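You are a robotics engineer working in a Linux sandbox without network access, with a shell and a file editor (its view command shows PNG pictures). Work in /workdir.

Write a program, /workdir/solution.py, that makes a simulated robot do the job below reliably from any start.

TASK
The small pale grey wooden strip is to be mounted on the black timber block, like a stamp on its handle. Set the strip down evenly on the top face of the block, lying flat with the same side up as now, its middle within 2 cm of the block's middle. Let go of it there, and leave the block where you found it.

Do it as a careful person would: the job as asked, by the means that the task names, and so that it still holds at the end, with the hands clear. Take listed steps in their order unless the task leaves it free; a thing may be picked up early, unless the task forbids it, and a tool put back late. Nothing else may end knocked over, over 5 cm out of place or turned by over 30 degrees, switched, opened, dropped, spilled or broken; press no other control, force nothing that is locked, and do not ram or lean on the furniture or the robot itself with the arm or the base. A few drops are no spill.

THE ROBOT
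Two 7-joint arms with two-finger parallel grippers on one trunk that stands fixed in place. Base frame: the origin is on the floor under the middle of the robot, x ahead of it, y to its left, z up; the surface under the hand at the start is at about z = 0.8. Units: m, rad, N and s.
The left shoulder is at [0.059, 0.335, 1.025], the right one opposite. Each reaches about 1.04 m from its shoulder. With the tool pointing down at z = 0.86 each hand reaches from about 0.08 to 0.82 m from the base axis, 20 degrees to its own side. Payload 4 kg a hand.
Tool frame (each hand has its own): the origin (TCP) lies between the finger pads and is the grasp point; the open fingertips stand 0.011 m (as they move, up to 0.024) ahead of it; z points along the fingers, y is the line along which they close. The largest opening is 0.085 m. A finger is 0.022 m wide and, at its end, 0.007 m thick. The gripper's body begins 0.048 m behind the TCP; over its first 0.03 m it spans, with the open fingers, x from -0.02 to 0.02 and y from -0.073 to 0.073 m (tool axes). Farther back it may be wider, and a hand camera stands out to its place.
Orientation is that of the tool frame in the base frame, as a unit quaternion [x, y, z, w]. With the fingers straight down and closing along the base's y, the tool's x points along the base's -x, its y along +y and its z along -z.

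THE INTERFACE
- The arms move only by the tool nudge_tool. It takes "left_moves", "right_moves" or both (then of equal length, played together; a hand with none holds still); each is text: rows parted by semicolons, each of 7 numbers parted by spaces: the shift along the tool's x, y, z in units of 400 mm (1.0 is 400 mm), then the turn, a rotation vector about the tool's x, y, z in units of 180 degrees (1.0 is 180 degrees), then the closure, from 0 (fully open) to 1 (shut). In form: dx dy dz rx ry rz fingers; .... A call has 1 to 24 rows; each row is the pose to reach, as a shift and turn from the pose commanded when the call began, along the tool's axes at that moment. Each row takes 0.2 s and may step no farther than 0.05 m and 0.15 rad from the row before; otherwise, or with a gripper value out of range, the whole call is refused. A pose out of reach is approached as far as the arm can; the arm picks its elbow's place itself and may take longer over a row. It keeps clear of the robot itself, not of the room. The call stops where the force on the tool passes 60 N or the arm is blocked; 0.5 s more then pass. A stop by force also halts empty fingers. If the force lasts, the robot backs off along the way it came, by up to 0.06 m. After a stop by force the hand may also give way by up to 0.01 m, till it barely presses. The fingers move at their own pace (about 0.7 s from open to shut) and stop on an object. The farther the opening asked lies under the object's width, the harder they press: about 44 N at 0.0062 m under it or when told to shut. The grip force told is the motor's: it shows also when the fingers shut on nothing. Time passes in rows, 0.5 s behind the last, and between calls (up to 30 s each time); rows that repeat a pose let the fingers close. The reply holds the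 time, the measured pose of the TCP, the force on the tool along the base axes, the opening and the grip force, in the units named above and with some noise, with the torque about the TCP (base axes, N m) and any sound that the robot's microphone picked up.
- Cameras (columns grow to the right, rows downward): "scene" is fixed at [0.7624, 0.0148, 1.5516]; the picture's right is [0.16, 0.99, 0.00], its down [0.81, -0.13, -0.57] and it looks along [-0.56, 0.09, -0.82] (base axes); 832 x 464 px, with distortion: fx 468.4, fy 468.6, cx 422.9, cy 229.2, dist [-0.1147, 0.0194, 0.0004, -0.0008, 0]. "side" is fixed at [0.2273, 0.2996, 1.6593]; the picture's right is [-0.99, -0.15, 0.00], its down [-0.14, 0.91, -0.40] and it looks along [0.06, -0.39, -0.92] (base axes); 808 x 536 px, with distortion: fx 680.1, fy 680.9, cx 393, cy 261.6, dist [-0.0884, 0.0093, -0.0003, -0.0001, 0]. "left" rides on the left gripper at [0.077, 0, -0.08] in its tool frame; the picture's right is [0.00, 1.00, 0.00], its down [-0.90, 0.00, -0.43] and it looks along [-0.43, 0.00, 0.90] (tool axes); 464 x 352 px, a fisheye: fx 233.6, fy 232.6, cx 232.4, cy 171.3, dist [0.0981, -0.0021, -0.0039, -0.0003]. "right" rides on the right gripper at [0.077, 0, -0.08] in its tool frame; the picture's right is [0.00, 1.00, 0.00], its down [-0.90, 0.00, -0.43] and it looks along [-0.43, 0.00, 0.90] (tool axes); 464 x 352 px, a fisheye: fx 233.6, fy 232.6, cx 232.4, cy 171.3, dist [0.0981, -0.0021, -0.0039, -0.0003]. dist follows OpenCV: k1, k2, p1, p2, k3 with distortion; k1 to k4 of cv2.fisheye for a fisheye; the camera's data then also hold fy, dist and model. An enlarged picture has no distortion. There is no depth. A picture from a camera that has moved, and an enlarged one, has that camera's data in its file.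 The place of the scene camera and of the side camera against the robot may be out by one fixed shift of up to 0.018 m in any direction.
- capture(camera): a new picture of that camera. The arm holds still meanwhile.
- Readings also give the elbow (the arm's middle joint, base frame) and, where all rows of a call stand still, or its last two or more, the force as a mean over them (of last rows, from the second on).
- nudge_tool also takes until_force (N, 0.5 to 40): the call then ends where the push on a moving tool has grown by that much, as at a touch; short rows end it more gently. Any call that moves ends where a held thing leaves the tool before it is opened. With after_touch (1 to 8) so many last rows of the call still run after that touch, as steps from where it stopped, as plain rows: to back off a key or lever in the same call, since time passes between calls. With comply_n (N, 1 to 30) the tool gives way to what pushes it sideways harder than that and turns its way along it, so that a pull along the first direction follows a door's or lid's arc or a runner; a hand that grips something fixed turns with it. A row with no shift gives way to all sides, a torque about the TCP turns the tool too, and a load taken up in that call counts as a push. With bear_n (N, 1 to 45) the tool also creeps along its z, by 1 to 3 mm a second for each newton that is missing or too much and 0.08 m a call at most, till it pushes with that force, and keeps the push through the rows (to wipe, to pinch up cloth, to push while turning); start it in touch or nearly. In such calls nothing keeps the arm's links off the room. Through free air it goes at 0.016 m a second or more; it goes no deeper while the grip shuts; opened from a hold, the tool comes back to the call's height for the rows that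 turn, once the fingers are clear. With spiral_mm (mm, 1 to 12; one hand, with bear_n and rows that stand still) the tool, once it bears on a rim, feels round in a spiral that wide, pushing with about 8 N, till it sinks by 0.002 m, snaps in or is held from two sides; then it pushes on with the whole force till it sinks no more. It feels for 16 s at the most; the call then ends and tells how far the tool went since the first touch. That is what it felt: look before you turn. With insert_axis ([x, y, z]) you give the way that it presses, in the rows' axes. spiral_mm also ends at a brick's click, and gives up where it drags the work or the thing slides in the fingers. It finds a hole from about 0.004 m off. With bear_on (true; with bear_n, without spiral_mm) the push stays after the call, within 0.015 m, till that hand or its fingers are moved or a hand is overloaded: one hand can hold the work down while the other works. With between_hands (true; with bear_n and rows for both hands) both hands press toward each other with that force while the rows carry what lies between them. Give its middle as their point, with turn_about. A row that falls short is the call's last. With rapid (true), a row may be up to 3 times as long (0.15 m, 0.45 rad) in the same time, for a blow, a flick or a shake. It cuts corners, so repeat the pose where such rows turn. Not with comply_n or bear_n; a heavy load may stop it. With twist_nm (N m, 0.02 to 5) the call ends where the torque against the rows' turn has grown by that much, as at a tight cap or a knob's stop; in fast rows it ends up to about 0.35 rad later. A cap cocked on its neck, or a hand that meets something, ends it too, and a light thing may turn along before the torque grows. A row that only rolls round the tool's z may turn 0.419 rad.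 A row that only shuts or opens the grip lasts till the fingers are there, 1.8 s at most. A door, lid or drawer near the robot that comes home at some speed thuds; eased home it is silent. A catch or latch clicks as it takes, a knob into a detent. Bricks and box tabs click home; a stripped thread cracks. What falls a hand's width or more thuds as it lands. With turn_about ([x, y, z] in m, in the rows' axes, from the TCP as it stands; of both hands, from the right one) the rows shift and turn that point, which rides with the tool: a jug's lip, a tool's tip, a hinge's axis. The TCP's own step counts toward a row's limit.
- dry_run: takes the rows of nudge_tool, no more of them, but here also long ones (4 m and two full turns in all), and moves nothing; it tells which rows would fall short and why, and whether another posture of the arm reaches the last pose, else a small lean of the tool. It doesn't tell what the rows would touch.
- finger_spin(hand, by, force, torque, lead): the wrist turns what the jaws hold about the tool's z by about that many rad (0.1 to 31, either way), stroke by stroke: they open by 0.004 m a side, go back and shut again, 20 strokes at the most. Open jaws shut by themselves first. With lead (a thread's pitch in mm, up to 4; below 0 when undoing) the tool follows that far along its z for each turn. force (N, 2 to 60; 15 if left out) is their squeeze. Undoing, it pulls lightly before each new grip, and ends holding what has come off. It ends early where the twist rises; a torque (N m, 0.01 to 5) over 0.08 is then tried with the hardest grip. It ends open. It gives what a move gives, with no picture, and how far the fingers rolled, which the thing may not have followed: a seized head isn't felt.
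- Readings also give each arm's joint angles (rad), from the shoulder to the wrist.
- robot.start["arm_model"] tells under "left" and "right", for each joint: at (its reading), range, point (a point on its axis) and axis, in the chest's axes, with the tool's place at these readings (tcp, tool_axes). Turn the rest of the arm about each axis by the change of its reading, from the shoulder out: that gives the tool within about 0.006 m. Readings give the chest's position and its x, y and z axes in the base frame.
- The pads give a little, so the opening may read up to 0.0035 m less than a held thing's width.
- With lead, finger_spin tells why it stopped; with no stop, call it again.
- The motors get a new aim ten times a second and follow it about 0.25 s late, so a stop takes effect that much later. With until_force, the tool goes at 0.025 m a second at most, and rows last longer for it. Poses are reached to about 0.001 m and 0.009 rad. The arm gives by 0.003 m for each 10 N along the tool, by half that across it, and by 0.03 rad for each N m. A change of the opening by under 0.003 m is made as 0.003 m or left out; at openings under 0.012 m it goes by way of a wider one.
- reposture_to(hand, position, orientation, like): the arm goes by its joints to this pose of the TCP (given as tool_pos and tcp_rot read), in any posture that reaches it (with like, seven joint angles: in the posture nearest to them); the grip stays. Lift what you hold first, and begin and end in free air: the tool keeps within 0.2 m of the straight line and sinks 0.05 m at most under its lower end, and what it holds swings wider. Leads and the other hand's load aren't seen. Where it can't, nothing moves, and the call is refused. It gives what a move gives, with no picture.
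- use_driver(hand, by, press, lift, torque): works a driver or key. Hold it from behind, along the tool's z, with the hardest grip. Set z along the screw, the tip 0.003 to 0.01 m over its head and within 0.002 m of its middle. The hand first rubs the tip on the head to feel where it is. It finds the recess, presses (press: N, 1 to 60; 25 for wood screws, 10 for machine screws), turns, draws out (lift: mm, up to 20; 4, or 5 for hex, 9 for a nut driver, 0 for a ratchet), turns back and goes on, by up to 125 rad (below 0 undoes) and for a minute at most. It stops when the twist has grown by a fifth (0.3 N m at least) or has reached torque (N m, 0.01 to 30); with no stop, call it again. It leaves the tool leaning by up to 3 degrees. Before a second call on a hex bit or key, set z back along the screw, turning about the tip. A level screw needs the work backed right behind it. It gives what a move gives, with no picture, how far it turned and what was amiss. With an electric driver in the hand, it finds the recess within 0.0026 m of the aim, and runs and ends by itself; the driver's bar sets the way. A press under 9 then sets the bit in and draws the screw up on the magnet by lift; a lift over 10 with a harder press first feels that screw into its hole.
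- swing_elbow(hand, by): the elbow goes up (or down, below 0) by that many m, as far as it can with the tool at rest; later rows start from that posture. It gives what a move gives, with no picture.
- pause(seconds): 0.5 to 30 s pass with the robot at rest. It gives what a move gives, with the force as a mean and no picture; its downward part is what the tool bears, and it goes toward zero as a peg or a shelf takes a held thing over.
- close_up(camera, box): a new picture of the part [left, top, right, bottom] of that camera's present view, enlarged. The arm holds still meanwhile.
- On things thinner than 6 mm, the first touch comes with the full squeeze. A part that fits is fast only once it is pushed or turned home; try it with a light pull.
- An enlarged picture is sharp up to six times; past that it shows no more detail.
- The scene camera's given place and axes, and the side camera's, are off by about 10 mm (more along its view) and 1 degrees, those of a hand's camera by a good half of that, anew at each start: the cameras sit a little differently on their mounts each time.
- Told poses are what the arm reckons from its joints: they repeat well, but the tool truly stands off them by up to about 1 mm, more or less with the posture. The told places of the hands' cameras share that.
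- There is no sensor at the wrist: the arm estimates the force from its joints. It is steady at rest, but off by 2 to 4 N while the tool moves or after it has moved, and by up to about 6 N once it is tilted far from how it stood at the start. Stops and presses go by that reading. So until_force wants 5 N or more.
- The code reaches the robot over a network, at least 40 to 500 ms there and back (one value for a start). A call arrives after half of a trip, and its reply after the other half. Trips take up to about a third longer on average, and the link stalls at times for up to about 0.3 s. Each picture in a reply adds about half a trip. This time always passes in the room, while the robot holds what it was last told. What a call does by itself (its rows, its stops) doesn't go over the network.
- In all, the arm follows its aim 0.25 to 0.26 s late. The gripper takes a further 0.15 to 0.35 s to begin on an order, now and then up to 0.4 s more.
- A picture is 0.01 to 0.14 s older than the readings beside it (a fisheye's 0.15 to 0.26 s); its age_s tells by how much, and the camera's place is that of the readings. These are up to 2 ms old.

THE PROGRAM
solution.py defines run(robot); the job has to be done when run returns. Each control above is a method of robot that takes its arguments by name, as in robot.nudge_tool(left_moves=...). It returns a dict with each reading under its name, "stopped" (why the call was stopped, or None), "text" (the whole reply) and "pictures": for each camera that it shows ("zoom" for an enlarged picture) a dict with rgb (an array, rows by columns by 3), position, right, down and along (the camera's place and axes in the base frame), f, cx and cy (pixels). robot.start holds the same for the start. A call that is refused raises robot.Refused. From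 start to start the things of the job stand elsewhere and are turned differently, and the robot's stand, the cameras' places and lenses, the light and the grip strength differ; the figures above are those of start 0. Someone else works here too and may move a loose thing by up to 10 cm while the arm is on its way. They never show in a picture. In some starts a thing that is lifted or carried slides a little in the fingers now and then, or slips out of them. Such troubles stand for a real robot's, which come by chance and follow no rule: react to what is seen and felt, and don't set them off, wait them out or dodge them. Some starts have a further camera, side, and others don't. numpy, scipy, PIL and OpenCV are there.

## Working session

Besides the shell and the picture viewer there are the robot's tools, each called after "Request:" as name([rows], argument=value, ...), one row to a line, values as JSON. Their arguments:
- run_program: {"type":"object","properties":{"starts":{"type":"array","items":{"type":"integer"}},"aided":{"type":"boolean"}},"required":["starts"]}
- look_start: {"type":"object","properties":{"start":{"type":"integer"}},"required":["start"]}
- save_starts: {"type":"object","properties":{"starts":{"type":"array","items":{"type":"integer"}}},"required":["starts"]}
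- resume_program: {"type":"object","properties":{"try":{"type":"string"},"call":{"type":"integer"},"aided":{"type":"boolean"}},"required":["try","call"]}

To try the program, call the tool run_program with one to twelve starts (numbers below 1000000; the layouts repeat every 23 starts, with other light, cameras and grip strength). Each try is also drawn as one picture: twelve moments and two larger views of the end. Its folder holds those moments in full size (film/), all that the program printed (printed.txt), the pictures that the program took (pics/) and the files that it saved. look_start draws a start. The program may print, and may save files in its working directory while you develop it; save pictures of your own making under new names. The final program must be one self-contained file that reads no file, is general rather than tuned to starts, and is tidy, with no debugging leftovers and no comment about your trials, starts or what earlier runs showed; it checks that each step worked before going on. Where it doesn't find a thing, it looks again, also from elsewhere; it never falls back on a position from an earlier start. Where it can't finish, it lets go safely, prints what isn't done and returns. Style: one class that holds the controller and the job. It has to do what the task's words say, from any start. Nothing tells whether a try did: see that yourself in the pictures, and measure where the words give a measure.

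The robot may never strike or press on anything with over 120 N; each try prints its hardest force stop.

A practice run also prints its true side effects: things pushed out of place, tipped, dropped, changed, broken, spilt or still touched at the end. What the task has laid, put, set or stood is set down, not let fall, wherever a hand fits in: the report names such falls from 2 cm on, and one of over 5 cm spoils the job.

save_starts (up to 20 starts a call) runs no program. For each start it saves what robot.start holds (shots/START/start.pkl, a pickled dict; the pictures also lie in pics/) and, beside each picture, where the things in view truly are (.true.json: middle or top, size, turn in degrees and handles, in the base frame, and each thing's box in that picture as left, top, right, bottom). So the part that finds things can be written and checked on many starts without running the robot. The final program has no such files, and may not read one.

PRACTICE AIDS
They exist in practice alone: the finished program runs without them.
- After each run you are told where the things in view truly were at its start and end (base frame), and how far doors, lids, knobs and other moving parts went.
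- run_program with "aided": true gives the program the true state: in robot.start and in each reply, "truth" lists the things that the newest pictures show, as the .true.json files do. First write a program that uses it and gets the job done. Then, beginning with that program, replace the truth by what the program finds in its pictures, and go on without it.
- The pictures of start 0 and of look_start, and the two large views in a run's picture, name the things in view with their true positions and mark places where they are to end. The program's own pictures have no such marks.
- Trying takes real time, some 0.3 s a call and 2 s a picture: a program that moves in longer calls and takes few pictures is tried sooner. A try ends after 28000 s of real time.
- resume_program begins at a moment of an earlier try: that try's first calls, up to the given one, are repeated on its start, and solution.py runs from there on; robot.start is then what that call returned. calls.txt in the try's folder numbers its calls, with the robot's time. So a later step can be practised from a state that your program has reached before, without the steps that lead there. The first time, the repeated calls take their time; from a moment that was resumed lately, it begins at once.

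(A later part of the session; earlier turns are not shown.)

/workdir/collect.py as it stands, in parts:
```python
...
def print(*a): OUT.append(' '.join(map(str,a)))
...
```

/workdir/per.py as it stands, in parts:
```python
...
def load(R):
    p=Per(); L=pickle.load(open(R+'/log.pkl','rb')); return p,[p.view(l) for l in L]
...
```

Request:
run_program(starts=[69,70,71,72,73,74,75,76,77,78,79,80])

```text
start 69: the program ran to its end; ended at 63 s after 34 calls; force stops 0; side effects: none; picture: runs/022_start69/film.png
truly, at the start (base frame, m): wooden packer middle [0.296, 0.114, 0.808], turned 90.0 degrees; timber offcut middle [0.512, -0.056, 0.818], turned 168.0 degrees; nut driver middle [0.478, 0.172, 0.816], turned 94.0 degrees; gauge coupler first cam lever middle [0.459, 0.391, 0.818], turned to 0.0 degrees (shut 0.0, open 125.0); gauge coupler second cam lever middle [0.51, 0.393, 0.818], turned to 0.0 degrees (shut 0.0, open 125.0); gauge coupler middle [0.482, 0.44, 0.827], turned -177.0 degrees; test valve lever middle [0.466, 0.465, 0.845], turned to 0.0 degrees (shut 0.0, open 90.0); spare clamp screw middle [0.56, 0.496, 0.809], turned to 0.0 degrees (shut 0.0, open 720.0); spare clamp screw middle [0.607, 0.479, 0.809], turned to 0.0 degrees (shut 0.0, open 720.0); hose clamp middle [0.621, 0.467, 0.809], turned 100.0 degrees; hose clamp middle [0.572, 0.511, 0.809], turned -170.0 degrees; strainer bowl middle [0.728, 0.455, 0.875], turned 90.0 degrees; inlet hose middle [0.753, 0.208, 0.819]; clamp tray middle [0.6, 0.515, 0.815], turned 90.0 degrees; outlet hose middle [0.697, -0.102, 0.85]; pump wire middle [0.691, -0.132, 0.824]
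truly, at the end (base frame, m): wooden packer middle [0.515, -0.056, 0.844], turned 65.0 degrees; timber offcut middle [0.512, -0.056, 0.818], turned 168.0 degrees; pump outlet clamp screw middle [0.584, -0.006, 0.855], turned to 630.0 degrees (shut 0.0, open 720.0); outlet hose middle [0.697, -0.102, 0.85]; nut driver middle [0.478, 0.172, 0.816], turned 94.0 degrees; pump wire middle [0.691, -0.132, 0.824]; pump inlet clamp screw middle [0.745, 0.052, 0.843], turned to 630.0 degrees (shut 0.0, open 720.0); inlet hose middle [0.753, 0.208, 0.819]; rear clamp screw middle [0.831, -0.14, 0.83], turned to 0.0 degrees (shut 0.0, open 1980.0); gauge coupler first cam lever middle [0.459, 0.391, 0.818], turned to 0.0 degrees (shut 0.0, open 125.0); gauge coupler second cam lever middle [0.51, 0.393, 0.818], turned to 0.0 degrees (shut 0.0, open 125.0); cam adapter middle [0.853, -0.158, 0.818], turned 85.0 degrees
truly, parts that move: gauge coupler first cam lever turns from 0 (shut) to 125 (open) degrees: 0 at the start, 0 to 0 on the way, 0 at the end; gauge coupler second cam lever turns from 0 (shut) to 125 (open) degrees: 0 at the start, 0 to 0 on the way, 0 at the end; test valve lever turns from 0 (shut) to 90 (open) degrees: 0 at the start, 0 to 0 on the way, 0 at the end; spare clamp screw turns from 0 (shut) to 720 (open) degrees: 0 at the start, 0 to 0 on the way, 0 at the end; spare clamp screw turns from 0 (shut) to 720 (open) degrees: 0 at the start, 0 to 0 on the way, 0 at the end; dust cap first cam lever turns from 0 (shut) to 125 (open) degrees: -0 at the start, -0 to -0 on the way, -0 at the end; rear clamp screw turns from 0 (shut) to 1980 (open) degrees: 0 at the start, 0 to 0 on the way, 0 at the end; pump outlet clamp screw turns from 0 (shut) to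 720 (open) degrees: 630 at the start, 630 to 630 on the way, 630 at the end
The strip lies on the middle of the block.

start 70: the program ran to its end; ended at 79 s after 34 calls; force stops 0; side effects: none; picture: runs/022_start70/film.png
truly, at the start (base frame, m): wooden packer middle [0.317, -0.1, 0.808], turned 90.0 degrees; timber offcut middle [0.568, -0.202, 0.818], turned -130.0 degrees; nut driver middle [0.478, 0.122, 0.816], turned 94.0 degrees; outlet hose middle [0.697, -0.152, 0.85]; inlet hose middle [0.753, 0.158, 0.819]; pump wire middle [0.691, -0.182, 0.824]; gauge coupler second cam lever middle [0.51, 0.343, 0.818], turned to 0.0 degrees (shut 0.0, open 125.0); gauge coupler first cam lever middle [0.459, 0.341, 0.818], turned to 0.0 degrees (shut 0.0, open 125.0); strainer hose clamp screw middle [0.737, 0.314, 0.842], turned to 630.0 degrees (shut 0.0, open 720.0); gauge coupler middle [0.482, 0.39, 0.827], turned -177.0 degrees; test valve lever middle [0.466, 0.415, 0.845], turned to 0.0 degrees (shut 0.0, open 90.0)
truly, at the end (base frame, m): wooden packer middle [0.571, -0.195, 0.844], turned -37.0 degrees; timber offcut middle [0.568, -0.202, 0.818], turned -129.0 degrees; outlet hose middle [0.697, -0.152, 0.85]; pump wire middle [0.691, -0.182, 0.824]; pump inlet clamp screw middle [0.745, 0.002, 0.843], turned to 630.0 degrees (shut 0.0, open 720.0); rear clamp screw middle [0.831, -0.19, 0.83], turned to 0.0 degrees (shut 0.0, open 1980.0); cam adapter middle [0.853, -0.208, 0.818], turned 85.0 degrees; nut driver middle [0.478, 0.122, 0.816], turned 94.0 degrees; inlet hose middle [0.753, 0.158, 0.819]; spare wire middle [0.916, -0.255, 0.898]
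truly, parts that move: gauge coupler second cam lever turns from 0 (shut) to 125 (open) degrees: 0 at the start, 0 to 0 on the way, 0 at the end; gauge coupler first cam lever turns from 0 (shut) to 125 (open) degrees: 0 at the start, 0 to 0 on the way, 0 at the end; strainer hose clamp screw turns from 0 (shut) to 720 (open) degrees: 630 at the start, 630 to 630 on the way, 630 at the end; test valve lever turns from 0 (shut) to 90 (open) degrees: 0 at the start, 0 to 0 on the way, 0 at the end; spare clamp screw turns from 0 (shut) to 720 (open) degrees: 0 at the start, 0 to 0 on the way, 0 at the end; spare clamp screw turns from 0 (shut) to 720 (open) degrees: 0 at the start, 0 to 0 on the way, 0 at the end; spare clamp screw turns from 0 (shut) to 720 (open) degrees: 0 at the start, 0 to 0 on the way, 0 at the end; pump outlet clamp screw turns from 0 (shut) to 720 (open) degrees: 630 at the start, 630 to 630 on the way, 630 at the end
The strip lies on the middle of the block.

start 71: the program ran to its end; ended at 63 s after 36 calls; force stops 0; side effects: none; picture: runs/022_start71/film.png
truly, at the start (base frame, m): wooden packer middle [0.302, 0.245, 0.808], turned 90.0 degrees; timber offcut middle [0.356, -0.133, 0.818], turned -10.0 degrees; pump outlet clamp screw middle [0.584, -0.006, 0.855], turned to 630.0 degrees (shut 0.0, open 720.0); gauge coupler second cam lever middle [0.51, 0.393, 0.818], turned to 0.0 degrees (shut 0.0, open 125.0); test valve lever middle [0.466, 0.465, 0.845], turned to 0.0 degrees (shut 0.0, open 90.0); gauge coupler first cam lever middle [0.459, 0.391, 0.818], turned to 0.0 degrees (shut 0.0, open 125.0); gauge coupler middle [0.482, 0.44, 0.827], turned -177.0 degrees; outlet hose middle [0.697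, -0.102, 0.85]; pump wire middle [0.691, -0.132, 0.824]; nut driver middle [0.478, 0.172, 0.816], turned 94.0 degrees; spare clamp screw middle [0.56, 0.496, 0.809], turned to 0.0 degrees (shut 0.0, open 720.0); spare clamp screw middle [0.607, 0.479, 0.809], turned to 0.0 degrees (shut 0.0, open 720.0); hose clamp middle [0.621, 0.467, 0.809], turned 100.0 degrees; hose clamp middle [0.572, 0.511, 0.809], turned -170.0 degrees; strainer bowl middle [0.728, 0.455, 0.875], turned 90.0 degrees; clamp tray middle [0.6, 0.515, 0.815], turned 90.0 degrees
truly, at the end (base frame, m): wooden packer middle [0.358, -0.134, 0.844], turned 68.0 degrees; timber offcut middle [0.356, -0.133, 0.818], turned -10.0 degrees; pump outlet clamp screw middle [0.584, -0.006, 0.855], turned to 630.0 degrees (shut 0.0, open 720.0); nut driver middle [0.478, 0.172, 0.816], turned 94.0 degrees; outlet hose middle [0.697, -0.102, 0.85]; pump wire middle [0.691, -0.132, 0.824]
truly, parts that move: pump outlet clamp screw turns from 0 (shut) to 720 (open) degrees: 630 at the start, 630 to 630 on the way, 630 at the end; gauge coupler second cam lever turns from 0 (shut) to 125 (open) degrees: 0 at the start, 0 to 0 on the way, 0 at the end; test valve lever turns from 0 (shut) to 90 (open) degrees: 0 at the start, 0 to 0 on the way, 0 at the end; gauge coupler first cam lever turns from 0 (shut) to 125 (open) degrees: 0 at the start, 0 to 0 on the way, 0 at the end; spare clamp screw turns from 0 (shut) to 720 (open) degrees: 0 at the start, 0 to 0 on the way, 0 at the end; spare clamp screw turns from 0 (shut) to 720 (open) degrees: 0 at the start, 0 to 0 on the way, 0 at the end; strainer hose clamp screw turns from 0 (shut) to 720 (open) degrees: 630 at the start, 630 to 630 on the way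, 630 at the end; dust cap first cam lever turns from 0 (shut) to 125 (open) degrees: -0 at the start, -0 to -0 on the way, -0 at the end
The strip lies on the middle of the block.

start 72: the program ran to its end; ended at 64 s after 33 calls; force stops 0; side effects: none; picture: runs/022_start72/film.png
truly, at the start (base frame, m): wooden packer middle [0.334, 0.058, 0.808], turned 90.0 degrees; timber offcut middle [0.348, -0.093, 0.818], turned -169.0 degrees; nut driver middle [0.478, 0.172, 0.816], turned 94.0 degrees; pump outlet clamp screw middle [0.584, -0.006, 0.855], turned to 630.0 degrees (shut 0.0, open 720.0); gauge coupler second cam lever middle [0.51, 0.393, 0.818], turned to 0.0 degrees (shut 0.0, open 125.0); gauge coupler first cam lever middle [0.459, 0.391, 0.818], turned to 0.0 degrees (shut 0.0, open 125.0); pump inlet clamp screw middle [0.745, 0.052, 0.843], turned to 630.0 degrees (shut 0.0, open 720.0); inlet hose middle [0.753, 0.208, 0.819]; gauge coupler middle [0.482, 0.44, 0.827], turned -177.0 degrees; test valve lever middle [0.466, 0.465, 0.845], turned to 0.0 degrees (shut 0.0, open 90.0); outlet hose middle [0.697, -0.102, 0.85]; hose clamp middle [0.621, 0.467, 0.809], turned 100.0 degrees; strainer bowl middle [0.728, 0.455, 0.875], turned 90.0 degrees; spare clamp screw middle [0.607, 0.479, 0.809], turned to 0.0 degrees (shut 0.0, open 720.0); spare clamp screw middle [0.56, 0.496, 0.809], turned to 0.0 degrees (shut 0.0, open 720.0); pump wire middle [0.691, -0.132, 0.824]
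truly, at the end (base frame, m): wooden packer middle [0.35, -0.093, 0.844], turned 89.0 degrees; timber offcut middle [0.348, -0.093, 0.818], turned -169.0 degrees; pump outlet clamp screw middle [0.584, -0.006, 0.855], turned to 630.0 degrees (shut 0.0, open 720.0); nut driver middle [0.478, 0.172, 0.816], turned 94.0 degrees; outlet hose middle [0.697, -0.102, 0.85]; pump wire middle [0.691, -0.132, 0.824]; pump inlet clamp screw middle [0.745, 0.052, 0.843], turned to 630.0 degrees (shut 0.0, open 720.0)
truly, parts that move: pump outlet clamp screw turns from 0 (shut) to 720 (open) degrees: 630 at the start, 630 to 630 on the way, 630 at the end; gauge coupler second cam lever turns from 0 (shut) to 125 (open) degrees: 0 at the start, 0 to 0 on the way, 0 at the end; gauge coupler first cam lever turns from 0 (shut) to 125 (open) degrees: 0 at the start, 0 to 0 on the way, 0 at the end; pump inlet clamp screw turns from 0 (shut) to 720 (open) degrees: 630 at the start, 630 to 630 on the way, 630 at the end; test valve lever turns from 0 (shut) to 90 (open) degrees: 0 at the start, 0 to 0 on the way, 0 at the end; spare clamp screw turns from 0 (shut) to 720 (open) degrees: 0 at the start, 0 to 0 on the way, 0 at the end; spare clamp screw turns from 0 (shut) to 720 (open) degrees: 0 at the start, 0 to 0 on the way, 0 at the end
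The strip lies on the middle of the block.

start 73: the program ran to its end; ended at 64 s after 35 calls; force stops 0; side effects: none; picture: runs/022_start73/film.png
truly, at the start (base frame, m): wooden packer middle [0.235, 0.028, 0.808], turned 90.0 degrees; timber offcut middle [0.529, -0.064, 0.818], turned 54.0 degrees; nut driver middle [0.478, 0.172, 0.816], turned 94.0 degrees; gauge coupler second cam lever middle [0.51, 0.393, 0.818], turned to 0.0 degrees (shut 0.0, open 125.0); gauge coupler first cam lever middle [0.459, 0.391, 0.818], turned to 0.0 degrees (shut 0.0, open 125.0); gauge coupler middle [0.482, 0.44, 0.827], turned -177.0 degrees; pump outlet clamp screw middle [0.584, -0.006, 0.855], turned to 630.0 degrees (shut 0.0, open 720.0); test valve lever middle [0.466, 0.465, 0.845], turned to 0.0 degrees (shut 0.0, open 90.0); inlet hose middle [0.753, 0.208, 0.819]; hose clamp middle [0.621, 0.467, 0.809], turned 100.0 degrees; spare clamp screw middle [0.607, 0.479, 0.809], turned to 0.0 degrees (shut 0.0, open 720.0); spare clamp screw middle [0.56, 0.496, 0.809], turned to 0.0 degrees (shut 0.0, open 720.0); strainer bowl middle [0.728, 0.455, 0.875], turned 90.0 degrees; hose clamp middle [0.572, 0.511, 0.809], turned -170.0 degrees; clamp tray middle [0.6, 0.515, 0.815], turned 90.0 degrees; outlet hose middle [0.697, -0.102, 0.85]
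truly, at the end (base frame, m): wooden packer middle [0.529, -0.064, 0.844], turned -48.0 degrees; timber offcut middle [0.529, -0.064, 0.818], turned 54.0 degrees; pump outlet clamp screw middle [0.584, -0.006, 0.855], turned to 630.0 degrees (shut 0.0, open 720.0); outlet hose middle [0.697, -0.102, 0.85]; pump wire middle [0.691, -0.132, 0.824]; nut driver middle [0.478, 0.172, 0.816], turned 94.0 degrees; pump inlet clamp screw middle [0.745, 0.052, 0.843], turned to 630.0 degrees (shut 0.0, open 720.0); inlet hose middle [0.753, 0.208, 0.819]; rear clamp screw middle [0.831, -0.14, 0.83], turned to 0.0 degrees (shut 0.0, open 1980.0); cam adapter middle [0.853, -0.158, 0.818], turned 85.0 degrees; gauge coupler second cam lever middle [0.51, 0.393, 0.818], turned to 0.0 degrees (shut 0.0, open 125.0); gauge coupler first cam lever middle [0.459, 0.391, 0.818], turned to 0.0 degrees (shut 0.0, open 125.0)
truly, parts that move: gauge coupler second cam lever turns from 0 (shut) to 125 (open) degrees: 0 at the start, 0 to 0 on the way, 0 at the end; gauge coupler first cam lever turns from 0 (shut) to 125 (open) degrees: 0 at the start, 0 to 0 on the way, 0 at the end; pump outlet clamp screw turns from 0 (shut) to 720 (open) degrees: 630 at the start, 630 to 630 on the way, 630 at the end; test valve lever turns from 0 (shut) to 90 (open) degrees: 0 at the start, 0 to 0 on the way, 0 at the end; spare clamp screw turns from 0 (shut) to 720 (open) degrees: 0 at the start, 0 to 0 on the way, 0 at the end; spare clamp screw turns from 0 (shut) to 720 (open) degrees: 0 at the start, 0 to 0 on the way, 0 at the end; rear clamp screw turns from 0 (shut) to 1980 (open) degrees: 0 at the start, 0 to 0 on the way, 0 at the end; pump inlet clamp screw turns from 0 (shut) to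 720 (open) degrees: 630 at the start, 630 to 630 on the way, 630 at the end
The strip lies on the middle of the block.

start 74: the program ran to its end; ended at 97 s after 47 calls; force stops 0; side effects: none; picture: runs/022_start74/film.png
truly, at the start (base frame, m): wooden packer middle [0.388, 0.191, 0.808], turned 90.0 degrees; timber offcut middle [0.363, -0.114, 0.818], turned 167.0 degrees; nut driver middle [0.478, 0.122, 0.816], turned 94.0 degrees; gauge coupler first cam lever middle [0.459, 0.341, 0.818], turned to 0.0 degrees (shut 0.0, open 125.0); gauge coupler second cam lever middle [0.51, 0.343, 0.818], turned to 0.0 degrees (shut 0.0, open 125.0); gauge coupler middle [0.482, 0.39, 0.827], turned -177.0 degrees; test valve lever middle [0.466, 0.415, 0.845], turned to 0.0 degrees (shut 0.0, open 90.0); pump outlet clamp screw middle [0.584, -0.056, 0.855], turned to 630.0 degrees (shut 0.0, open 720.0); spare clamp screw middle [0.56, 0.446, 0.809], turned to 0.0 degrees (shut 0.0, open 720.0); spare clamp screw middle [0.607, 0.429, 0.809], turned to 0.0 degrees (shut 0.0, open 720.0); hose clamp middle [0.621, 0.417, 0.809], turned 100.0 degrees; hose clamp middle [0.572, 0.461, 0.809], turned -170.0 degrees; clamp tray middle [0.6, 0.465, 0.815], turned 90.0 degrees; strainer bowl middle [0.728, 0.405, 0.875], turned 90.0 degrees; outlet hose middle [0.697, -0.152, 0.85]; inlet hose middle [0.753, 0.158, 0.819]
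truly, at the end (base frame, m): wooden packer middle [0.363, -0.114, 0.844], turned 65.0 degrees; timber offcut middle [0.363, -0.114, 0.818], turned 167.0 degrees; pump outlet clamp screw middle [0.584, -0.056, 0.855], turned to 630.0 degrees (shut 0.0, open 720.0); nut driver middle [0.478, 0.122, 0.816], turned 94.0 degrees; outlet hose middle [0.697, -0.152, 0.85]; pump wire middle [0.691, -0.182, 0.824]; gauge coupler first cam lever middle [0.459, 0.341, 0.818], turned to 0.0 degrees (shut 0.0, open 125.0); gauge coupler second cam lever middle [0.51, 0.343, 0.818], turned to 0.0 degrees (shut 0.0, open 125.0)
truly, parts that move: gauge coupler first cam lever turns from 0 (shut) to 125 (open) degrees: 0 at the start, 0 to 0 on the way, 0 at the end; gauge coupler second cam lever turns from 0 (shut) to 125 (open) degrees: 0 at the start, 0 to 0 on the way, 0 at the end; test valve lever turns from 0 (shut) to 90 (open) degrees: 0 at the start, 0 to 0 on the way, 0 at the end; pump outlet clamp screw turns from 0 (shut) to 720 (open) degrees: 630 at the start, 630 to 630 on the way, 630 at the end; spare clamp screw turns from 0 (shut) to 720 (open) degrees: 0 at the start, 0 to 0 on the way, 0 at the end; spare clamp screw turns from 0 (shut) to 720 (open) degrees: 0 at the start, 0 to 0 on the way, 0 at the end; dust cap first cam lever turns from 0 (shut) to 125 (open) degrees: -0 at the start, -0 to -0 on the way, -0 at the end; spare clamp screw turns from 0 (shut) to 720 (open) degrees: 0 at the start, 0 to 0 on the way, 0 at the end
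The strip lies on the middle of the block.

start 75: the program ran to its end; ended at 58 s after 34 calls; force stops 0; side effects: none; picture: runs/022_start75/film.png
truly, at the start (base frame, m): wooden packer middle [0.414, 0.061, 0.808], turned 90.0 degrees; timber offcut middle [0.494, -0.048, 0.818], turned -139.0 degrees; nut driver middle [0.528, 0.172, 0.816], turned 94.0 degrees; pump outlet clamp screw middle [0.634, -0.006, 0.855], turned to 630.0 degrees (shut 0.0, open 720.0); gauge coupler first cam lever middle [0.509, 0.391, 0.818], turned to 0.0 degrees (shut 0.0, open 125.0); gauge coupler second cam lever middle [0.56, 0.393, 0.818], turned to 0.0 degrees (shut 0.0, open 125.0); gauge coupler middle [0.532, 0.44, 0.827], turned -177.0 degrees; test valve lever middle [0.516, 0.465, 0.845], turned to 0.0 degrees (shut 0.0, open 90.0); outlet hose middle [0.747, -0.102, 0.85]; pump wire middle [0.741, -0.132, 0.824]; pump inlet clamp screw middle [0.795, 0.052, 0.843], turned to 630.0 degrees (shut 0.0, open 720.0); inlet hose middle [0.803, 0.208, 0.819]
truly, at the end (base frame, m): wooden packer middle [0.493, -0.047, 0.844], turned 119.0 degrees; timber offcut middle [0.494, -0.048, 0.818], turned -139.0 degrees; pump outlet clamp screw middle [0.634, -0.006, 0.855], turned to 630.0 degrees (shut 0.0, open 720.0); nut driver middle [0.528, 0.172, 0.816], turned 94.0 degrees; outlet hose middle [0.747, -0.102, 0.85]; pump wire middle [0.741, -0.132, 0.824]; pump inlet clamp screw middle [0.795, 0.052, 0.843], turned to 630.0 degrees (shut 0.0, open 720.0); gauge coupler first cam lever middle [0.509, 0.391, 0.818], turned to 0.0 degrees (shut 0.0, open 125.0); inlet hose middle [0.803, 0.208, 0.819]; gauge coupler second cam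 lever middle [0.56, 0.393, 0.818], turned to 0.0 degrees (shut 0.0, open 125.0); gauge coupler middle [0.532, 0.44, 0.827], turned -177.0 degrees
truly, parts that move: pump outlet clamp screw turns from 0 (shut) to 720 (open) degrees: 630 at the start, 630 to 630 on the way, 630 at the end; gauge coupler first cam lever turns from 0 (shut) to 125 (open) degrees: 0 at the start, 0 to 0 on the way, 0 at the end; gauge coupler second cam lever turns from 0 (shut) to 125 (open) degrees: 0 at the start, 0 to 0 on the way, 0 at the end; test valve lever turns from 0 (shut) to 90 (open) degrees: 0 at the start, 0 to 0 on the way, 0 at the end; pump inlet clamp screw turns from 0 (shut) to 720 (open) degrees: 630 at the start, 630 to 630 on the way, 630 at the end; gauge needle turns from 0 (shut) to 270 (open) degrees: 0 at the start, 0 to 0 on the way, 0 at the end; rear clamp screw turns from 0 (shut) to 1980 (open) degrees: 0 at the start, 0 to 0 on the way, 0 at the end
The strip lies on the middle of the block.

start 76: the program ran to its end; ended at 61 s after 36 calls; force stops 0; side effects: none; picture: runs/022_start76/film.png
truly, at the start (base frame, m): wooden packer middle [0.267, 0.207, 0.808], turned 90.0 degrees; timber offcut middle [0.431, -0.133, 0.818], turned -16.0 degrees; nut driver middle [0.478, 0.122, 0.816], turned 94.0 degrees; gauge coupler first cam lever middle [0.459, 0.341, 0.818], turned to 0.0 degrees (shut 0.0, open 125.0); gauge coupler second cam lever middle [0.51, 0.343, 0.818], turned to 0.0 degrees (shut 0.0, open 125.0); test valve lever middle [0.466, 0.415, 0.845], turned to 0.0 degrees (shut 0.0, open 90.0); gauge coupler middle [0.482, 0.39, 0.827], turned -177.0 degrees; spare clamp screw middle [0.56, 0.446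, 0.809], turned to 0.0 degrees (shut 0.0, open 720.0); spare clamp screw middle [0.607, 0.429, 0.809], turned to 0.0 degrees (shut 0.0, open 720.0); hose clamp middle [0.621, 0.417, 0.809], turned 100.0 degrees; hose clamp middle [0.572, 0.461, 0.809], turned -170.0 degrees; strainer bowl middle [0.728, 0.405, 0.875], turned 90.0 degrees; clamp tray middle [0.6, 0.465, 0.815], turned 90.0 degrees; outlet hose middle [0.697, -0.152, 0.85]; inlet hose middle [0.753, 0.158, 0.819]; pump wire middle [0.691, -0.182, 0.824]
truly, at the end (base frame, m): wooden packer middle [0.434, -0.134, 0.844], turned 61.0 degrees; timber offcut middle [0.431, -0.133, 0.818], turned -16.0 degrees; pump outlet clamp screw middle [0.584, -0.056, 0.855], turned to 630.0 degrees (shut 0.0, open 720.0); nut driver middle [0.478, 0.122, 0.816], turned 94.0 degrees; outlet hose middle [0.697, -0.152, 0.85]; pump wire middle [0.691, -0.182, 0.824]; inlet hose middle [0.753, 0.158, 0.819]; gauge coupler first cam lever middle [0.459, 0.341, 0.818], turned to 0.0 degrees (shut 0.0, open 125.0); rear clamp screw middle [0.831, -0.19, 0.83], turned to 0.0 degrees (shut 0.0, open 1980.0); gauge coupler second cam lever middle [0.51, 0.343, 0.818], turned to 0.0 degrees (shut 0.0, open 125.0)
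truly, parts that move: gauge coupler first cam lever turns from 0 (shut) to 125 (open) degrees: 0 at the start, 0 to 0 on the way, 0 at the end; gauge coupler second cam lever turns from 0 (shut) to 125 (open) degrees: 0 at the start, 0 to 0 on the way, 0 at the end; test valve lever turns from 0 (shut) to 90 (open) degrees: 0 at the start, 0 to 0 on the way, 0 at the end; spare clamp screw turns from 0 (shut) to 720 (open) degrees: 0 at the start, 0 to 0 on the way, 0 at the end; spare clamp screw turns from 0 (shut) to 720 (open) degrees: 0 at the start, 0 to 0 on the way, 0 at the end; dust cap first cam lever turns from 0 (shut) to 125 (open) degrees: -0 at the start, -0 to -0 on the way, -0 at the end; supply valve lever turns from 0 (shut) to 90 (open) degrees: 0 at the start, 0 to 0 on the way, 0 at the end; spare clamp screw turns from 0 (shut) to 720 (open) degrees: 0 at the start, 0 to 0 on the way, 0 at the end
The strip lies on the middle of the block.

start 77: the program ran to its end; ended at 12 s after 5 calls; force stops 0; side effects: none; picture: runs/022_start77/film.png
truly, at the start (base frame, m): wooden packer middle [0.369, -0.032, 0.808], turned 90.0 degrees; timber offcut middle [0.531, -0.005, 0.818], turned 23.0 degrees; nut driver middle [0.528, 0.172, 0.816], turned 94.0 degrees; gauge coupler first cam lever middle [0.509, 0.391, 0.818], turned to 0.0 degrees (shut 0.0, open 125.0); gauge coupler second cam lever middle [0.56, 0.393, 0.818], turned to 0.0 degrees (shut 0.0, open 125.0); pump outlet clamp screw middle [0.634, -0.006, 0.855], turned to 630.0 degrees (shut 0.0, open 720.0); gauge coupler middle [0.532, 0.44, 0.827], turned -177.0 degrees; test valve lever middle [0.516, 0.465, 0.845], turned to 0.0 degrees (shut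 0.0, open 90.0); inlet hose middle [0.803, 0.208, 0.819]; strainer hose clamp screw middle [0.787, 0.364, 0.842], turned to 630.0 degrees (shut 0.0, open 720.0); spare clamp screw middle [0.61, 0.496, 0.809], turned to 0.0 degrees (shut 0.0, open 720.0); hose clamp middle [0.671, 0.467, 0.809], turned 100.0 degrees; spare clamp screw middle [0.657, 0.479, 0.809], turned to 0.0 degrees (shut 0.0, open 720.0); hose clamp middle [0.622, 0.51, 0.809], turned -170.0 degrees; strainer bowl middle [0.778, 0.455, 0.875], turned 90.0 degrees; clamp tray middle [0.65, 0.515, 0.815], turned 90.0 degrees
truly, at the end (base frame, m): wooden packer middle [0.369, -0.032, 0.808], turned 90.0 degrees; timber offcut middle [0.531, -0.005, 0.818], turned 23.0 degrees; nut driver middle [0.528, 0.172, 0.816], turned 94.0 degrees; gauge coupler first cam lever middle [0.509, 0.391, 0.818], turned to 0.0 degrees (shut 0.0, open 125.0); gauge coupler second cam lever middle [0.56, 0.393, 0.818], turned to 0.0 degrees (shut 0.0, open 125.0); pump outlet clamp screw middle [0.634, -0.006, 0.855], turned to 630.0 degrees (shut 0.0, open 720.0); gauge coupler middle [0.532, 0.44, 0.827], turned -177.0 degrees; test valve lever middle [0.516, 0.465, 0.845], turned to 0.0 degrees (shut 0.0, open 90.0); inlet hose middle [0.803, 0.208, 0.819]; strainer hose clamp screw middle [0.787, 0.364, 0.842], turned to 630.0 degrees (shut 0.0, open 720.0); spare clamp screw middle [0.61, 0.496, 0.809], turned to 0.0 degrees (shut 0.0, open 720.0); hose clamp middle [0.671, 0.467, 0.809], turned 100.0 degrees; spare clamp screw middle [0.657, 0.479, 0.809], turned to 0.0 degrees (shut 0.0, open 720.0); hose clamp middle [0.622, 0.51, 0.809], turned -170.0 degrees; strainer bowl middle [0.778, 0.455, 0.875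], turned 90.0 degrees; clamp tray middle [0.65, 0.515, 0.815], turned 90.0 degrees
truly, parts that move: gauge coupler first cam lever turns from 0 (shut) to 125 (open) degrees: 0 at the start, 0 to 0 on the way, 0 at the end; gauge coupler second cam lever turns from 0 (shut) to 125 (open) degrees: 0 at the start, 0 to 0 on the way, 0 at the end; pump outlet clamp screw turns from 0 (shut) to 720 (open) degrees: 630 at the start, 630 to 630 on the way, 630 at the end; test valve lever turns from 0 (shut) to 90 (open) degrees: 0 at the start, 0 to 0 on the way, 0 at the end; strainer hose clamp screw turns from 0 (shut) to 720 (open) degrees: 630 at the start, 630 to 630 on the way, 630 at the end; spare clamp screw turns from 0 (shut) to 720 (open) degrees: 0 at the start, 0 to 0 on the way, 0 at the end; spare clamp screw turns from 0 (shut) to 720 (open) degrees: 0 at the start, 0 to 0 on the way, 0 at the end
Not done, the strip is not mounted: the right arm could not be put aside.

start 78: the program ran to its end; ended at 60 s after 33 calls; force stops 0; side effects: none; picture: runs/022_start78/film.png
truly, at the start (base frame, m): wooden packer middle [0.282, 0.107, 0.808], turned 90.0 degrees; timber offcut middle [0.404, -0.055, 0.818], turned 152.0 degrees; nut driver middle [0.478, 0.172, 0.816], turned 94.0 degrees; gauge coupler first cam lever middle [0.459, 0.391, 0.818], turned to 0.0 degrees (shut 0.0, open 125.0); gauge coupler second cam lever middle [0.51, 0.393, 0.818], turned to 0.0 degrees (shut 0.0, open 125.0); gauge coupler middle [0.482, 0.44, 0.827], turned -177.0 degrees; test valve lever middle [0.466, 0.465, 0.845], turned to 0.0 degrees (shut 0.0, open 90.0); spare clamp screw middle [0.56, 0.496, 0.809], turned to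 0.0 degrees (shut 0.0, open 720.0); spare clamp screw middle [0.607, 0.479, 0.809], turned to 0.0 degrees (shut 0.0, open 720.0); hose clamp middle [0.621, 0.467, 0.809], turned 100.0 degrees; pump outlet clamp screw middle [0.584, -0.006, 0.855], turned to 630.0 degrees (shut 0.0, open 720.0); hose clamp middle [0.572, 0.51, 0.809], turned -170.0 degrees; inlet hose middle [0.753, 0.208, 0.819]; strainer bowl middle [0.728, 0.455, 0.875], turned 90.0 degrees; clamp tray middle [0.6, 0.515, 0.815], turned 90.0 degrees; dust cap first cam lever middle [0.499, 0.589, 0.818], turned to -0.0 degrees (shut 0.0, open 125.0)
truly, at the end (base frame, m): wooden packer middle [0.404, -0.055, 0.844], turned 50.0 degrees; timber offcut middle [0.404, -0.055, 0.818], turned 152.0 degrees; pump outlet clamp screw middle [0.584, -0.006, 0.855], turned to 630.0 degrees (shut 0.0, open 720.0); nut driver middle [0.478, 0.172, 0.816], turned 94.0 degrees; outlet hose middle [0.697, -0.102, 0.85]; pump wire middle [0.691, -0.132, 0.824]; gauge coupler first cam lever middle [0.459, 0.391, 0.818], turned to 0.0 degrees (shut 0.0, open 125.0); gauge coupler second cam lever middle [0.51, 0.393, 0.818], turned to 0.0 degrees (shut 0.0, open 125.0); inlet hose middle [0.753, 0.208, 0.819]
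truly, parts that move: gauge coupler first cam lever turns from 0 (shut) to 125 (open) degrees: 0 at the start, 0 to 0 on the way, 0 at the end; gauge coupler second cam lever turns from 0 (shut) to 125 (open) degrees: 0 at the start, 0 to 0 on the way, 0 at the end; test valve lever turns from 0 (shut) to 90 (open) degrees: 0 at the start, 0 to 0 on the way, 0 at the end; spare clamp screw turns from 0 (shut) to 720 (open) degrees: 0 at the start, 0 to 0 on the way, 0 at the end; spare clamp screw turns from 0 (shut) to 720 (open) degrees: 0 at the start, 0 to 0 on the way, 0 at the end; pump outlet clamp screw turns from 0 (shut) to 720 (open) degrees: 630 at the start, 630 to 630 on the way, 630 at the end; dust cap first cam lever turns from 0 (shut) to 125 (open) degrees: -0 at the start, -0 to -0 on the way, -0 at the end; gauge needle turns from 0 (shut) to 270 (open) degrees: 0 at the start, 0 to 0 on the way, 0 at the end
The strip lies on the middle of the block.

start 79: the program ran to its end; ended at 58 s after 34 calls; force stops 0; side effects: none; picture: runs/022_start79/film.png
truly, at the start (base frame, m): wooden packer middle [0.381, 0.135, 0.808], turned 90.0 degrees; timber offcut middle [0.454, -0.101, 0.818], turned 108.0 degrees; gauge coupler first cam lever middle [0.459, 0.341, 0.818], turned to 0.0 degrees (shut 0.0, open 125.0); test valve lever middle [0.466, 0.415, 0.845], turned to 0.0 degrees (shut 0.0, open 90.0); gauge coupler second cam lever middle [0.51, 0.343, 0.818], turned to 0.0 degrees (shut 0.0, open 125.0); gauge coupler middle [0.482, 0.39, 0.827], turned -177.0 degrees; nut driver middle [0.478, 0.122, 0.816], turned 94.0 degrees; pump outlet clamp screw middle [0.584, -0.056, 0.855], turned to 630.0 degrees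 (shut 0.0, open 720.0); spare clamp screw middle [0.56, 0.446, 0.809], turned to 0.0 degrees (shut 0.0, open 720.0); spare clamp screw middle [0.607, 0.429, 0.809], turned to 0.0 degrees (shut 0.0, open 720.0); hose clamp middle [0.572, 0.461, 0.809], turned -170.0 degrees; hose clamp middle [0.621, 0.417, 0.809], turned 100.0 degrees; strainer bowl middle [0.728, 0.405, 0.875], turned 90.0 degrees; clamp tray middle [0.6, 0.465, 0.815], turned 90.0 degrees; strainer hose clamp screw middle [0.737, 0.315, 0.842], turned to 630.0 degrees (shut 0.0, open 720.0); dust cap first cam lever middle [0.498, 0.539, 0.818], turned to -0.0 degrees (shut 0.0, open 125.0)
truly, at the end (base frame, m): wooden packer middle [0.455, -0.105, 0.844], turned 6.0 degrees; timber offcut middle [0.454, -0.101, 0.818], turned 108.0 degrees; pump outlet clamp screw middle [0.584, -0.056, 0.855], turned to 630.0 degrees (shut 0.0, open 720.0); nut driver middle [0.478, 0.122, 0.816], turned 94.0 degrees; outlet hose middle [0.697, -0.152, 0.85]; pump wire middle [0.691, -0.182, 0.824]; inlet hose middle [0.753, 0.158, 0.819]; gauge coupler first cam lever middle [0.459, 0.341, 0.818], turned to 0.0 degrees (shut 0.0, open 125.0); gauge coupler second cam lever middle [0.51, 0.343, 0.818], turned to 0.0 degrees (shut 0.0, open 125.0); rear clamp screw middle [0.831, -0.19, 0.83], turned to 0.0 degrees (shut 0.0, open 1980.0); gauge coupler middle [0.482, 0.39, 0.827], turned -177.0 degrees
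truly, parts that move: gauge coupler first cam lever turns from 0 (shut) to 125 (open) degrees: 0 at the start, 0 to 0 on the way, 0 at the end; test valve lever turns from 0 (shut) to 90 (open) degrees: 0 at the start, 0 to 0 on the way, 0 at the end; gauge coupler second cam lever turns from 0 (shut) to 125 (open) degrees: 0 at the start, 0 to 0 on the way, 0 at the end; pump outlet clamp screw turns from 0 (shut) to 720 (open) degrees: 630 at the start, 630 to 630 on the way, 630 at the end; spare clamp screw turns from 0 (shut) to 720 (open) degrees: 0 at the start, 0 to 0 on the way, 0 at the end; spare clamp screw turns from 0 (shut) to 720 (open) degrees: 0 at the start, 0 to 0 on the way, 0 at the end; strainer hose clamp screw turns from 0 (shut) to 720 (open) degrees: 630 at the start, 630 to 630 on the way, 630 at the end; dust cap first cam lever turns from 0 (shut) to 125 (open) degrees: -0 at the start, -0 to -0 on the way, -0 at the end
The strip lies on the middle of the block.

start 80: the program ran to its end; ended at 58 s after 33 calls; force stops 0; side effects: none; picture: runs/022_start80/film.png
truly, at the start (base frame, m): wooden packer middle [0.318, 0.074, 0.808], turned 90.0 degrees; timber offcut middle [0.591, -0.053, 0.818], turned -28.0 degrees; nut driver middle [0.528, 0.172, 0.816], turned 94.0 degrees; gauge coupler first cam lever middle [0.509, 0.391, 0.818], turned to 0.0 degrees (shut 0.0, open 125.0); gauge coupler second cam lever middle [0.56, 0.393, 0.818], turned to 0.0 degrees (shut 0.0, open 125.0); gauge coupler middle [0.532, 0.44, 0.827], turned -177.0 degrees; test valve lever middle [0.516, 0.465, 0.845], turned to 0.0 degrees (shut 0.0, open 90.0); pump outlet clamp screw middle [0.634, -0.006, 0.855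], turned to 630.0 degrees (shut 0.0, open 720.0); hose clamp middle [0.671, 0.467, 0.809], turned 100.0 degrees; hose clamp middle [0.622, 0.511, 0.809], turned -170.0 degrees; clamp tray middle [0.65, 0.515, 0.815], turned 90.0 degrees; inlet hose middle [0.803, 0.208, 0.819]; strainer bowl middle [0.778, 0.455, 0.875], turned 90.0 degrees; dust cap first cam lever middle [0.548, 0.589, 0.818], turned to -0.0 degrees (shut 0.0, open 125.0); dust cap second cam lever middle [0.499, 0.598, 0.818], turned to -0.0 degrees (shut 0.0, open 125.0); dust cap middle [0.525, 0.601, 0.818], turned -10.0 degrees
truly, at the end (base frame, m): wooden packer middle [0.593, -0.052, 0.844], turned 50.0 degrees; timber offcut middle [0.591, -0.053, 0.818], turned -28.0 degrees; pump outlet clamp screw middle [0.634, -0.006, 0.855], turned to 630.0 degrees (shut 0.0, open 720.0); outlet hose middle [0.747, -0.102, 0.85]; pump wire middle [0.741, -0.132, 0.824]; pump inlet clamp screw middle [0.795, 0.052, 0.843], turned to 630.0 degrees (shut 0.0, open 720.0); nut driver middle [0.528, 0.172, 0.816], turned 94.0 degrees; inlet hose middle [0.803, 0.208, 0.819]; rear clamp screw middle [0.881, -0.14, 0.83], turned to 0.0 degrees (shut 0.0, open 1980.0); cam adapter middle [0.903, -0.158, 0.818], turned 85.0 degrees; gauge coupler second cam lever middle [0.56, 0.393, 0.818], turned to 0.0 degrees (shut 0.0, open 125.0); gauge coupler first cam lever middle [0.509, 0.391, 0.818], turned to 0.0 degrees (shut 0.0, open 125.0); strainer hose clamp screw middle [0.787, 0.365, 0.842], turned to 630.0 degrees (shut 0.0, open 720.0)
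truly, parts that move: gauge coupler first cam lever turns from 0 (shut) to 125 (open) degrees: 0 at the start, 0 to 0 on the way, 0 at the end; gauge coupler second cam lever turns from 0 (shut) to 125 (open) degrees: 0 at the start, 0 to 0 on the way, 0 at the end; test valve lever turns from 0 (shut) to 90 (open) degrees: 0 at the start, 0 to 0 on the way, 0 at the end; pump outlet clamp screw turns from 0 (shut) to 720 (open) degrees: 630 at the start, 630 to 630 on the way, 630 at the end; dust cap first cam lever turns from 0 (shut) to 125 (open) degrees: -0 at the start, -0 to -0 on the way, -0 at the end; dust cap second cam lever turns from 0 (shut) to 125 (open) degrees: -0 at the start, -0 to -0 on the way, -0 at the end; rear clamp screw turns from 0 (shut) to 1980 (open) degrees: 0 at the start, 0 to 0 on the way, 0 at the end; pump inlet clamp screw turns from 0 (shut) to 720 (open) degrees: 630 at the start, 630 to 630 on the way, 630 at the end
The strip lies on the middle of the block.
```

```bash
cd /workdir && cat runs/022_start77/calls.txt | cut -c1-900; ls runs/022_start77 runs/022_start77/film; cat runs/022_start77/printed.txt
```

```text
1 1.9 s nudge_tool
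2 6.6 s nudge_tool
3 8.5 s nudge_tool
4 10.0 s nudge_tool
5 12.3 s nudge_tool
runs/022_start77:
calls.txt
film
film.png
pics
printed.txt
solution.py

runs/022_start77/film:
00_0s.png
01_0s.png
02_7s.png
03_7s.png
04_7s.png
05_7s.png
06_12s.png
07_12s.png
08_12s.png
09_12s.png
10_12s.png
11_12s.png
Not done, the strip is not mounted: the right arm could not be put aside.
```

View /workdir/runs/022_start77/film.png

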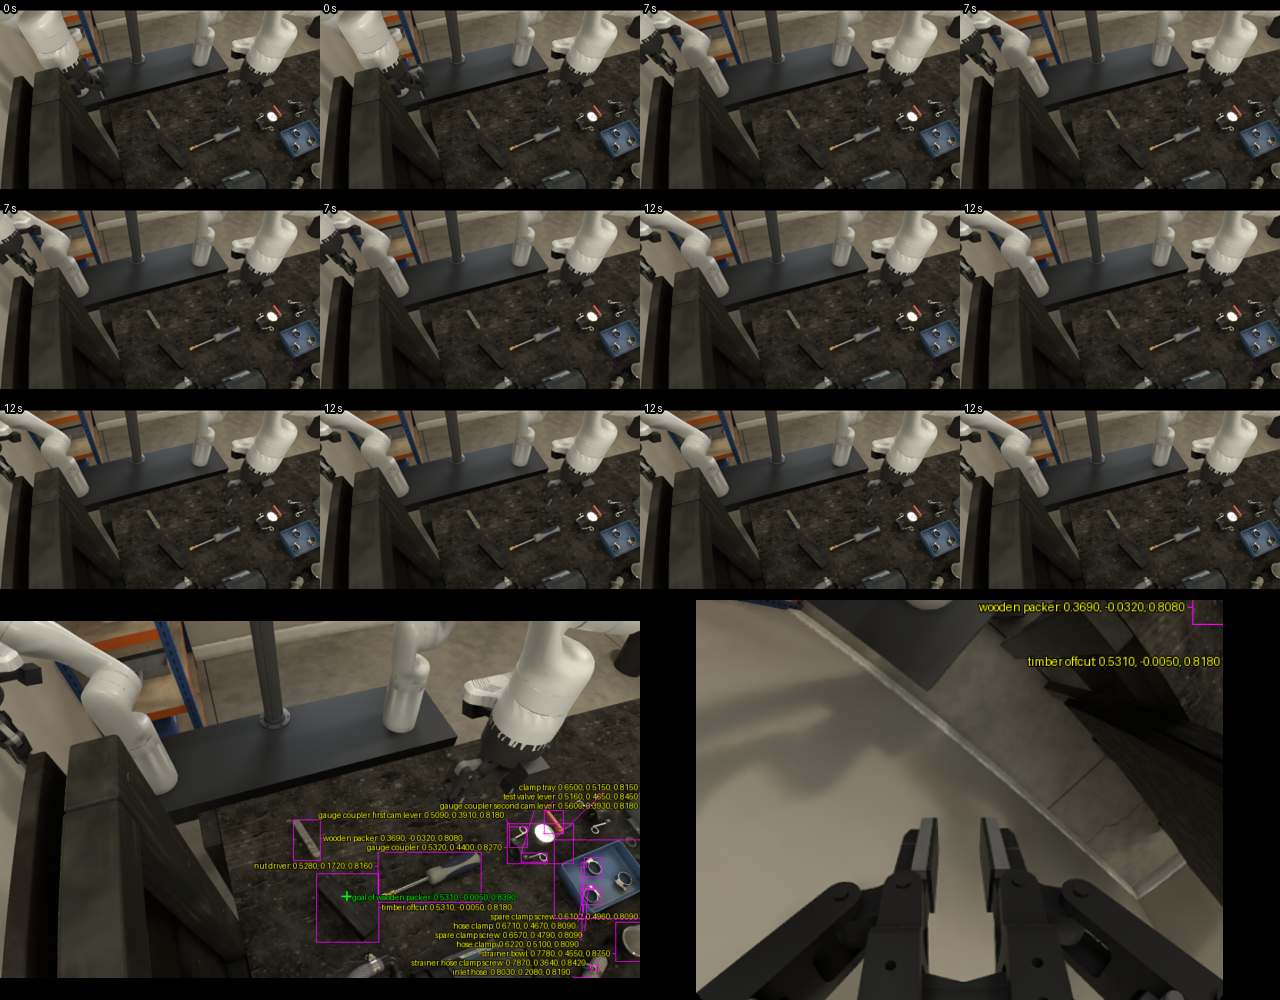

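Request:
save_starts(starts=[77])

```text
shots/77: start.pkl, pics/000_scene.true.json, pics/000_right.true.json, pics/000_left.true.json, pics/000_side.true.json
```

```bash
cd /workdir && cat dev_tail.py; python - <<'E'
import pickle
s=pickle.load(open('shots/77/start.pkl','rb'))
print(s['text'][:1500])
E
cat main.py dev_tail.py > solution.py
```

```text
import pickle, functools
_LOG, _PICS = [], []
def _short(x):
    if isinstance(x, dict):
        if 'rgb' in x: return 'pic%d' % x['n']
        if 'length' in x: return x['name']
        return '{' + ' '.join(f'{k}={_short(v)}' for k, v in x.items()) + '}'
    if isinstance(x, (list, tuple)): return '[' + ' '.join(map(_short, x)) + ']'
    if isinstance(x, np.ndarray): return np.array2string(x, precision=4, suppress_small=True, threshold=10, max_line_width=999).replace('\n', '')
    if isinstance(x, float): return '%.3f' % x
    return str(x)
def _wrap(name):
    f = getattr(StripMounter, name)
    def g(self, *a, **k):
        r = f(self, *a, **k)
        if name == 'capture':
            r['n'] = len(_PICS)
            _PICS.append(dict(pic={k: v for k, v in r.items() if k not in ('tone', 'free', 'unladen', 'axes')}, last={k: v for k, v in self.reply.items() if k not in ('pictures', 'truth')}, q=self.pose['left'], mount=self.mount, frame=self.frame, grip=self.grip, opening=self.opening['left']))
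        extra = ''
        if name == 'move': extra = f" at {_short(self.pose[k.get('hand', 'left')])} t={self.reply['clock']} gap={self.reply['left_finger_gap']} F={self.reply['left_contact_force']} {(self.reply['stopped'] or '')[:90]} " + ' '.join(l for l in self.reply['text'].split('\n') if 'short' in l or 'sound' in l)
        if name == 'calibrate': extra = _short(self.mount)
        _LOG.append(f"{name} {_short(a)} -> {_short(r)}{extra}")
        return r
    setattr(StripMounter, name, g)
for _n in 'capture move calibrate find_frame fit locate still_there plan_grasp pick_up touch_down transfer inspect lay_down turn_over roll unwind draw_off bright_things'.split(): _wrap(_n)
_mt = cv2.matchTemplate
def _match(a, b, m):
    r = _mt(a, b, m)
    if a.shape[0] == 173: _LOG.append('  score %.2f' % r.max())
    return r
cv2.matchTemplate = _match
def run(robot):
    try: StripMounter(robot).run()
    finally:
        open('log.txt', 'w').write('\n'.join(_LOG)); pickle.dump(_PICS, open('dev.pkl', 'wb'))
clock: 0.0
left_tool_pos: [0.5029, 0.2049, 1.0539]
left_tcp_rot: [0.001, 1.0, 0.0, -0.001]
left_contact_force: [0.0, 0.0, 0.0]
left_moment: [0.0, 0.0, 0.0]
left_finger_gap: 0.0851
left_grip_force: 0.1
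left_joint angles: [-0.063, 0.415, -0.52, 1.363, 0.204, 1.415, 2.691]
left_elbow: [0.2259, 0.3469, 1.4113]
right_tool_pos: [0.4046, -0.2192, 1.1019]
right_tcp_rot: [0.002, 1.0, 0.0, 0.0]
right_contact_force: [0.0, 0.0, 0.0]
right_moment: [0.0, 0.0, 0.0]
right_finger_gap: 0.0851
right_grip_force: 0.1
right_joint angles: [-0.639, 0.342, -1.309, 1.525, 0.33, 1.527, 2.47]
right_elbow: [0.162, -0.4188, 1.4229]
chest position: [-0.0001, 0.0, 1.0248]
chest axes: [[1.0, 0.0, 0.0], [0.0, 1.0, 0.0], [0.0, 0.0, 1.0]]
```

Request:
run_program(starts=[77])

```text
start 77: the program ran to its end; ended at 14 s after 5 calls; force stops 0; side effects: none; picture: runs/024_start77/film.png
truly, at the start (base frame, m): wooden packer middle [0.369, -0.032, 0.808], turned 90.0 degrees; timber offcut middle [0.531, -0.005, 0.818], turned 23.0 degrees; nut driver middle [0.528, 0.172, 0.816], turned 94.0 degrees; gauge coupler first cam lever middle [0.509, 0.391, 0.818], turned to 0.0 degrees (shut 0.0, open 125.0); gauge coupler second cam lever middle [0.56, 0.393, 0.818], turned to 0.0 degrees (shut 0.0, open 125.0); pump outlet clamp screw middle [0.634, -0.006, 0.855], turned to 630.0 degrees (shut 0.0, open 720.0); gauge coupler middle [0.532, 0.44, 0.827], turned -177.0 degrees; test valve lever middle [0.516, 0.465, 0.845], turned to 0.0 degrees (shut 0.0, open 90.0); inlet hose middle [0.803, 0.208, 0.819]; strainer hose clamp screw middle [0.787, 0.364, 0.842], turned to 630.0 degrees (shut 0.0, open 720.0); spare clamp screw middle [0.61, 0.496, 0.809], turned to 0.0 degrees (shut 0.0, open 720.0); hose clamp middle [0.671, 0.467, 0.809], turned 100.0 degrees; spare clamp screw middle [0.657, 0.479, 0.809], turned to 0.0 degrees (shut 0.0, open 720.0); hose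 clamp middle [0.622, 0.51, 0.809], turned -170.0 degrees; strainer bowl middle [0.778, 0.455, 0.875], turned 90.0 degrees; clamp tray middle [0.65, 0.515, 0.815], turned 90.0 degrees
truly, at the end (base frame, m): wooden packer middle [0.369, -0.032, 0.808], turned 90.0 degrees; timber offcut middle [0.531, -0.005, 0.818], turned 23.0 degrees; nut driver middle [0.528, 0.172, 0.816], turned 94.0 degrees; gauge coupler first cam lever middle [0.509, 0.391, 0.818], turned to 0.0 degrees (shut 0.0, open 125.0); gauge coupler second cam lever middle [0.56, 0.393, 0.818], turned to 0.0 degrees (shut 0.0, open 125.0); pump outlet clamp screw middle [0.634, -0.006, 0.855], turned to 630.0 degrees (shut 0.0, open 720.0); gauge coupler middle [0.532, 0.44, 0.827], turned -177.0 degrees; test valve lever middle [0.516, 0.465, 0.845], turned to 0.0 degrees (shut 0.0, open 90.0); inlet hose middle [0.803, 0.208, 0.819]; strainer hose clamp screw middle [0.787, 0.364, 0.842], turned to 630.0 degrees (shut 0.0, open 720.0); spare clamp screw middle [0.61, 0.496, 0.809], turned to 0.0 degrees (shut 0.0, open 720.0); hose clamp middle [0.671, 0.467, 0.809], turned 100.0 degrees; spare clamp screw middle [0.657, 0.479, 0.809], turned to 0.0 degrees (shut 0.0, open 720.0); hose clamp middle [0.622, 0.51, 0.809], turned -170.0 degrees; strainer bowl middle [0.778, 0.455, 0.875], turned 90.0 degrees; clamp tray middle [0.65, 0.515, 0.815], turned 90.0 degrees
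truly, parts that move: gauge coupler first cam lever turns from 0 (shut) to 125 (open) degrees: 0 at the start, 0 to 0 on the way, 0 at the end; gauge coupler second cam lever turns from 0 (shut) to 125 (open) degrees: 0 at the start, 0 to 0 on the way, 0 at the end; pump outlet clamp screw turns from 0 (shut) to 720 (open) degrees: 630 at the start, 630 to 630 on the way, 630 at the end; test valve lever turns from 0 (shut) to 90 (open) degrees: 0 at the start, 0 to 0 on the way, 0 at the end; strainer hose clamp screw turns from 0 (shut) to 720 (open) degrees: 630 at the start, 630 to 630 on the way, 630 at the end; spare clamp screw turns from 0 (shut) to 720 (open) degrees: 0 at the start, 0 to 0 on the way, 0 at the end; spare clamp screw turns from 0 (shut) to 720 (open) degrees: 0 at the start, 0 to 0 on the way, 0 at the end
Not done, the strip is not mounted: the right arm could not be put aside.
```

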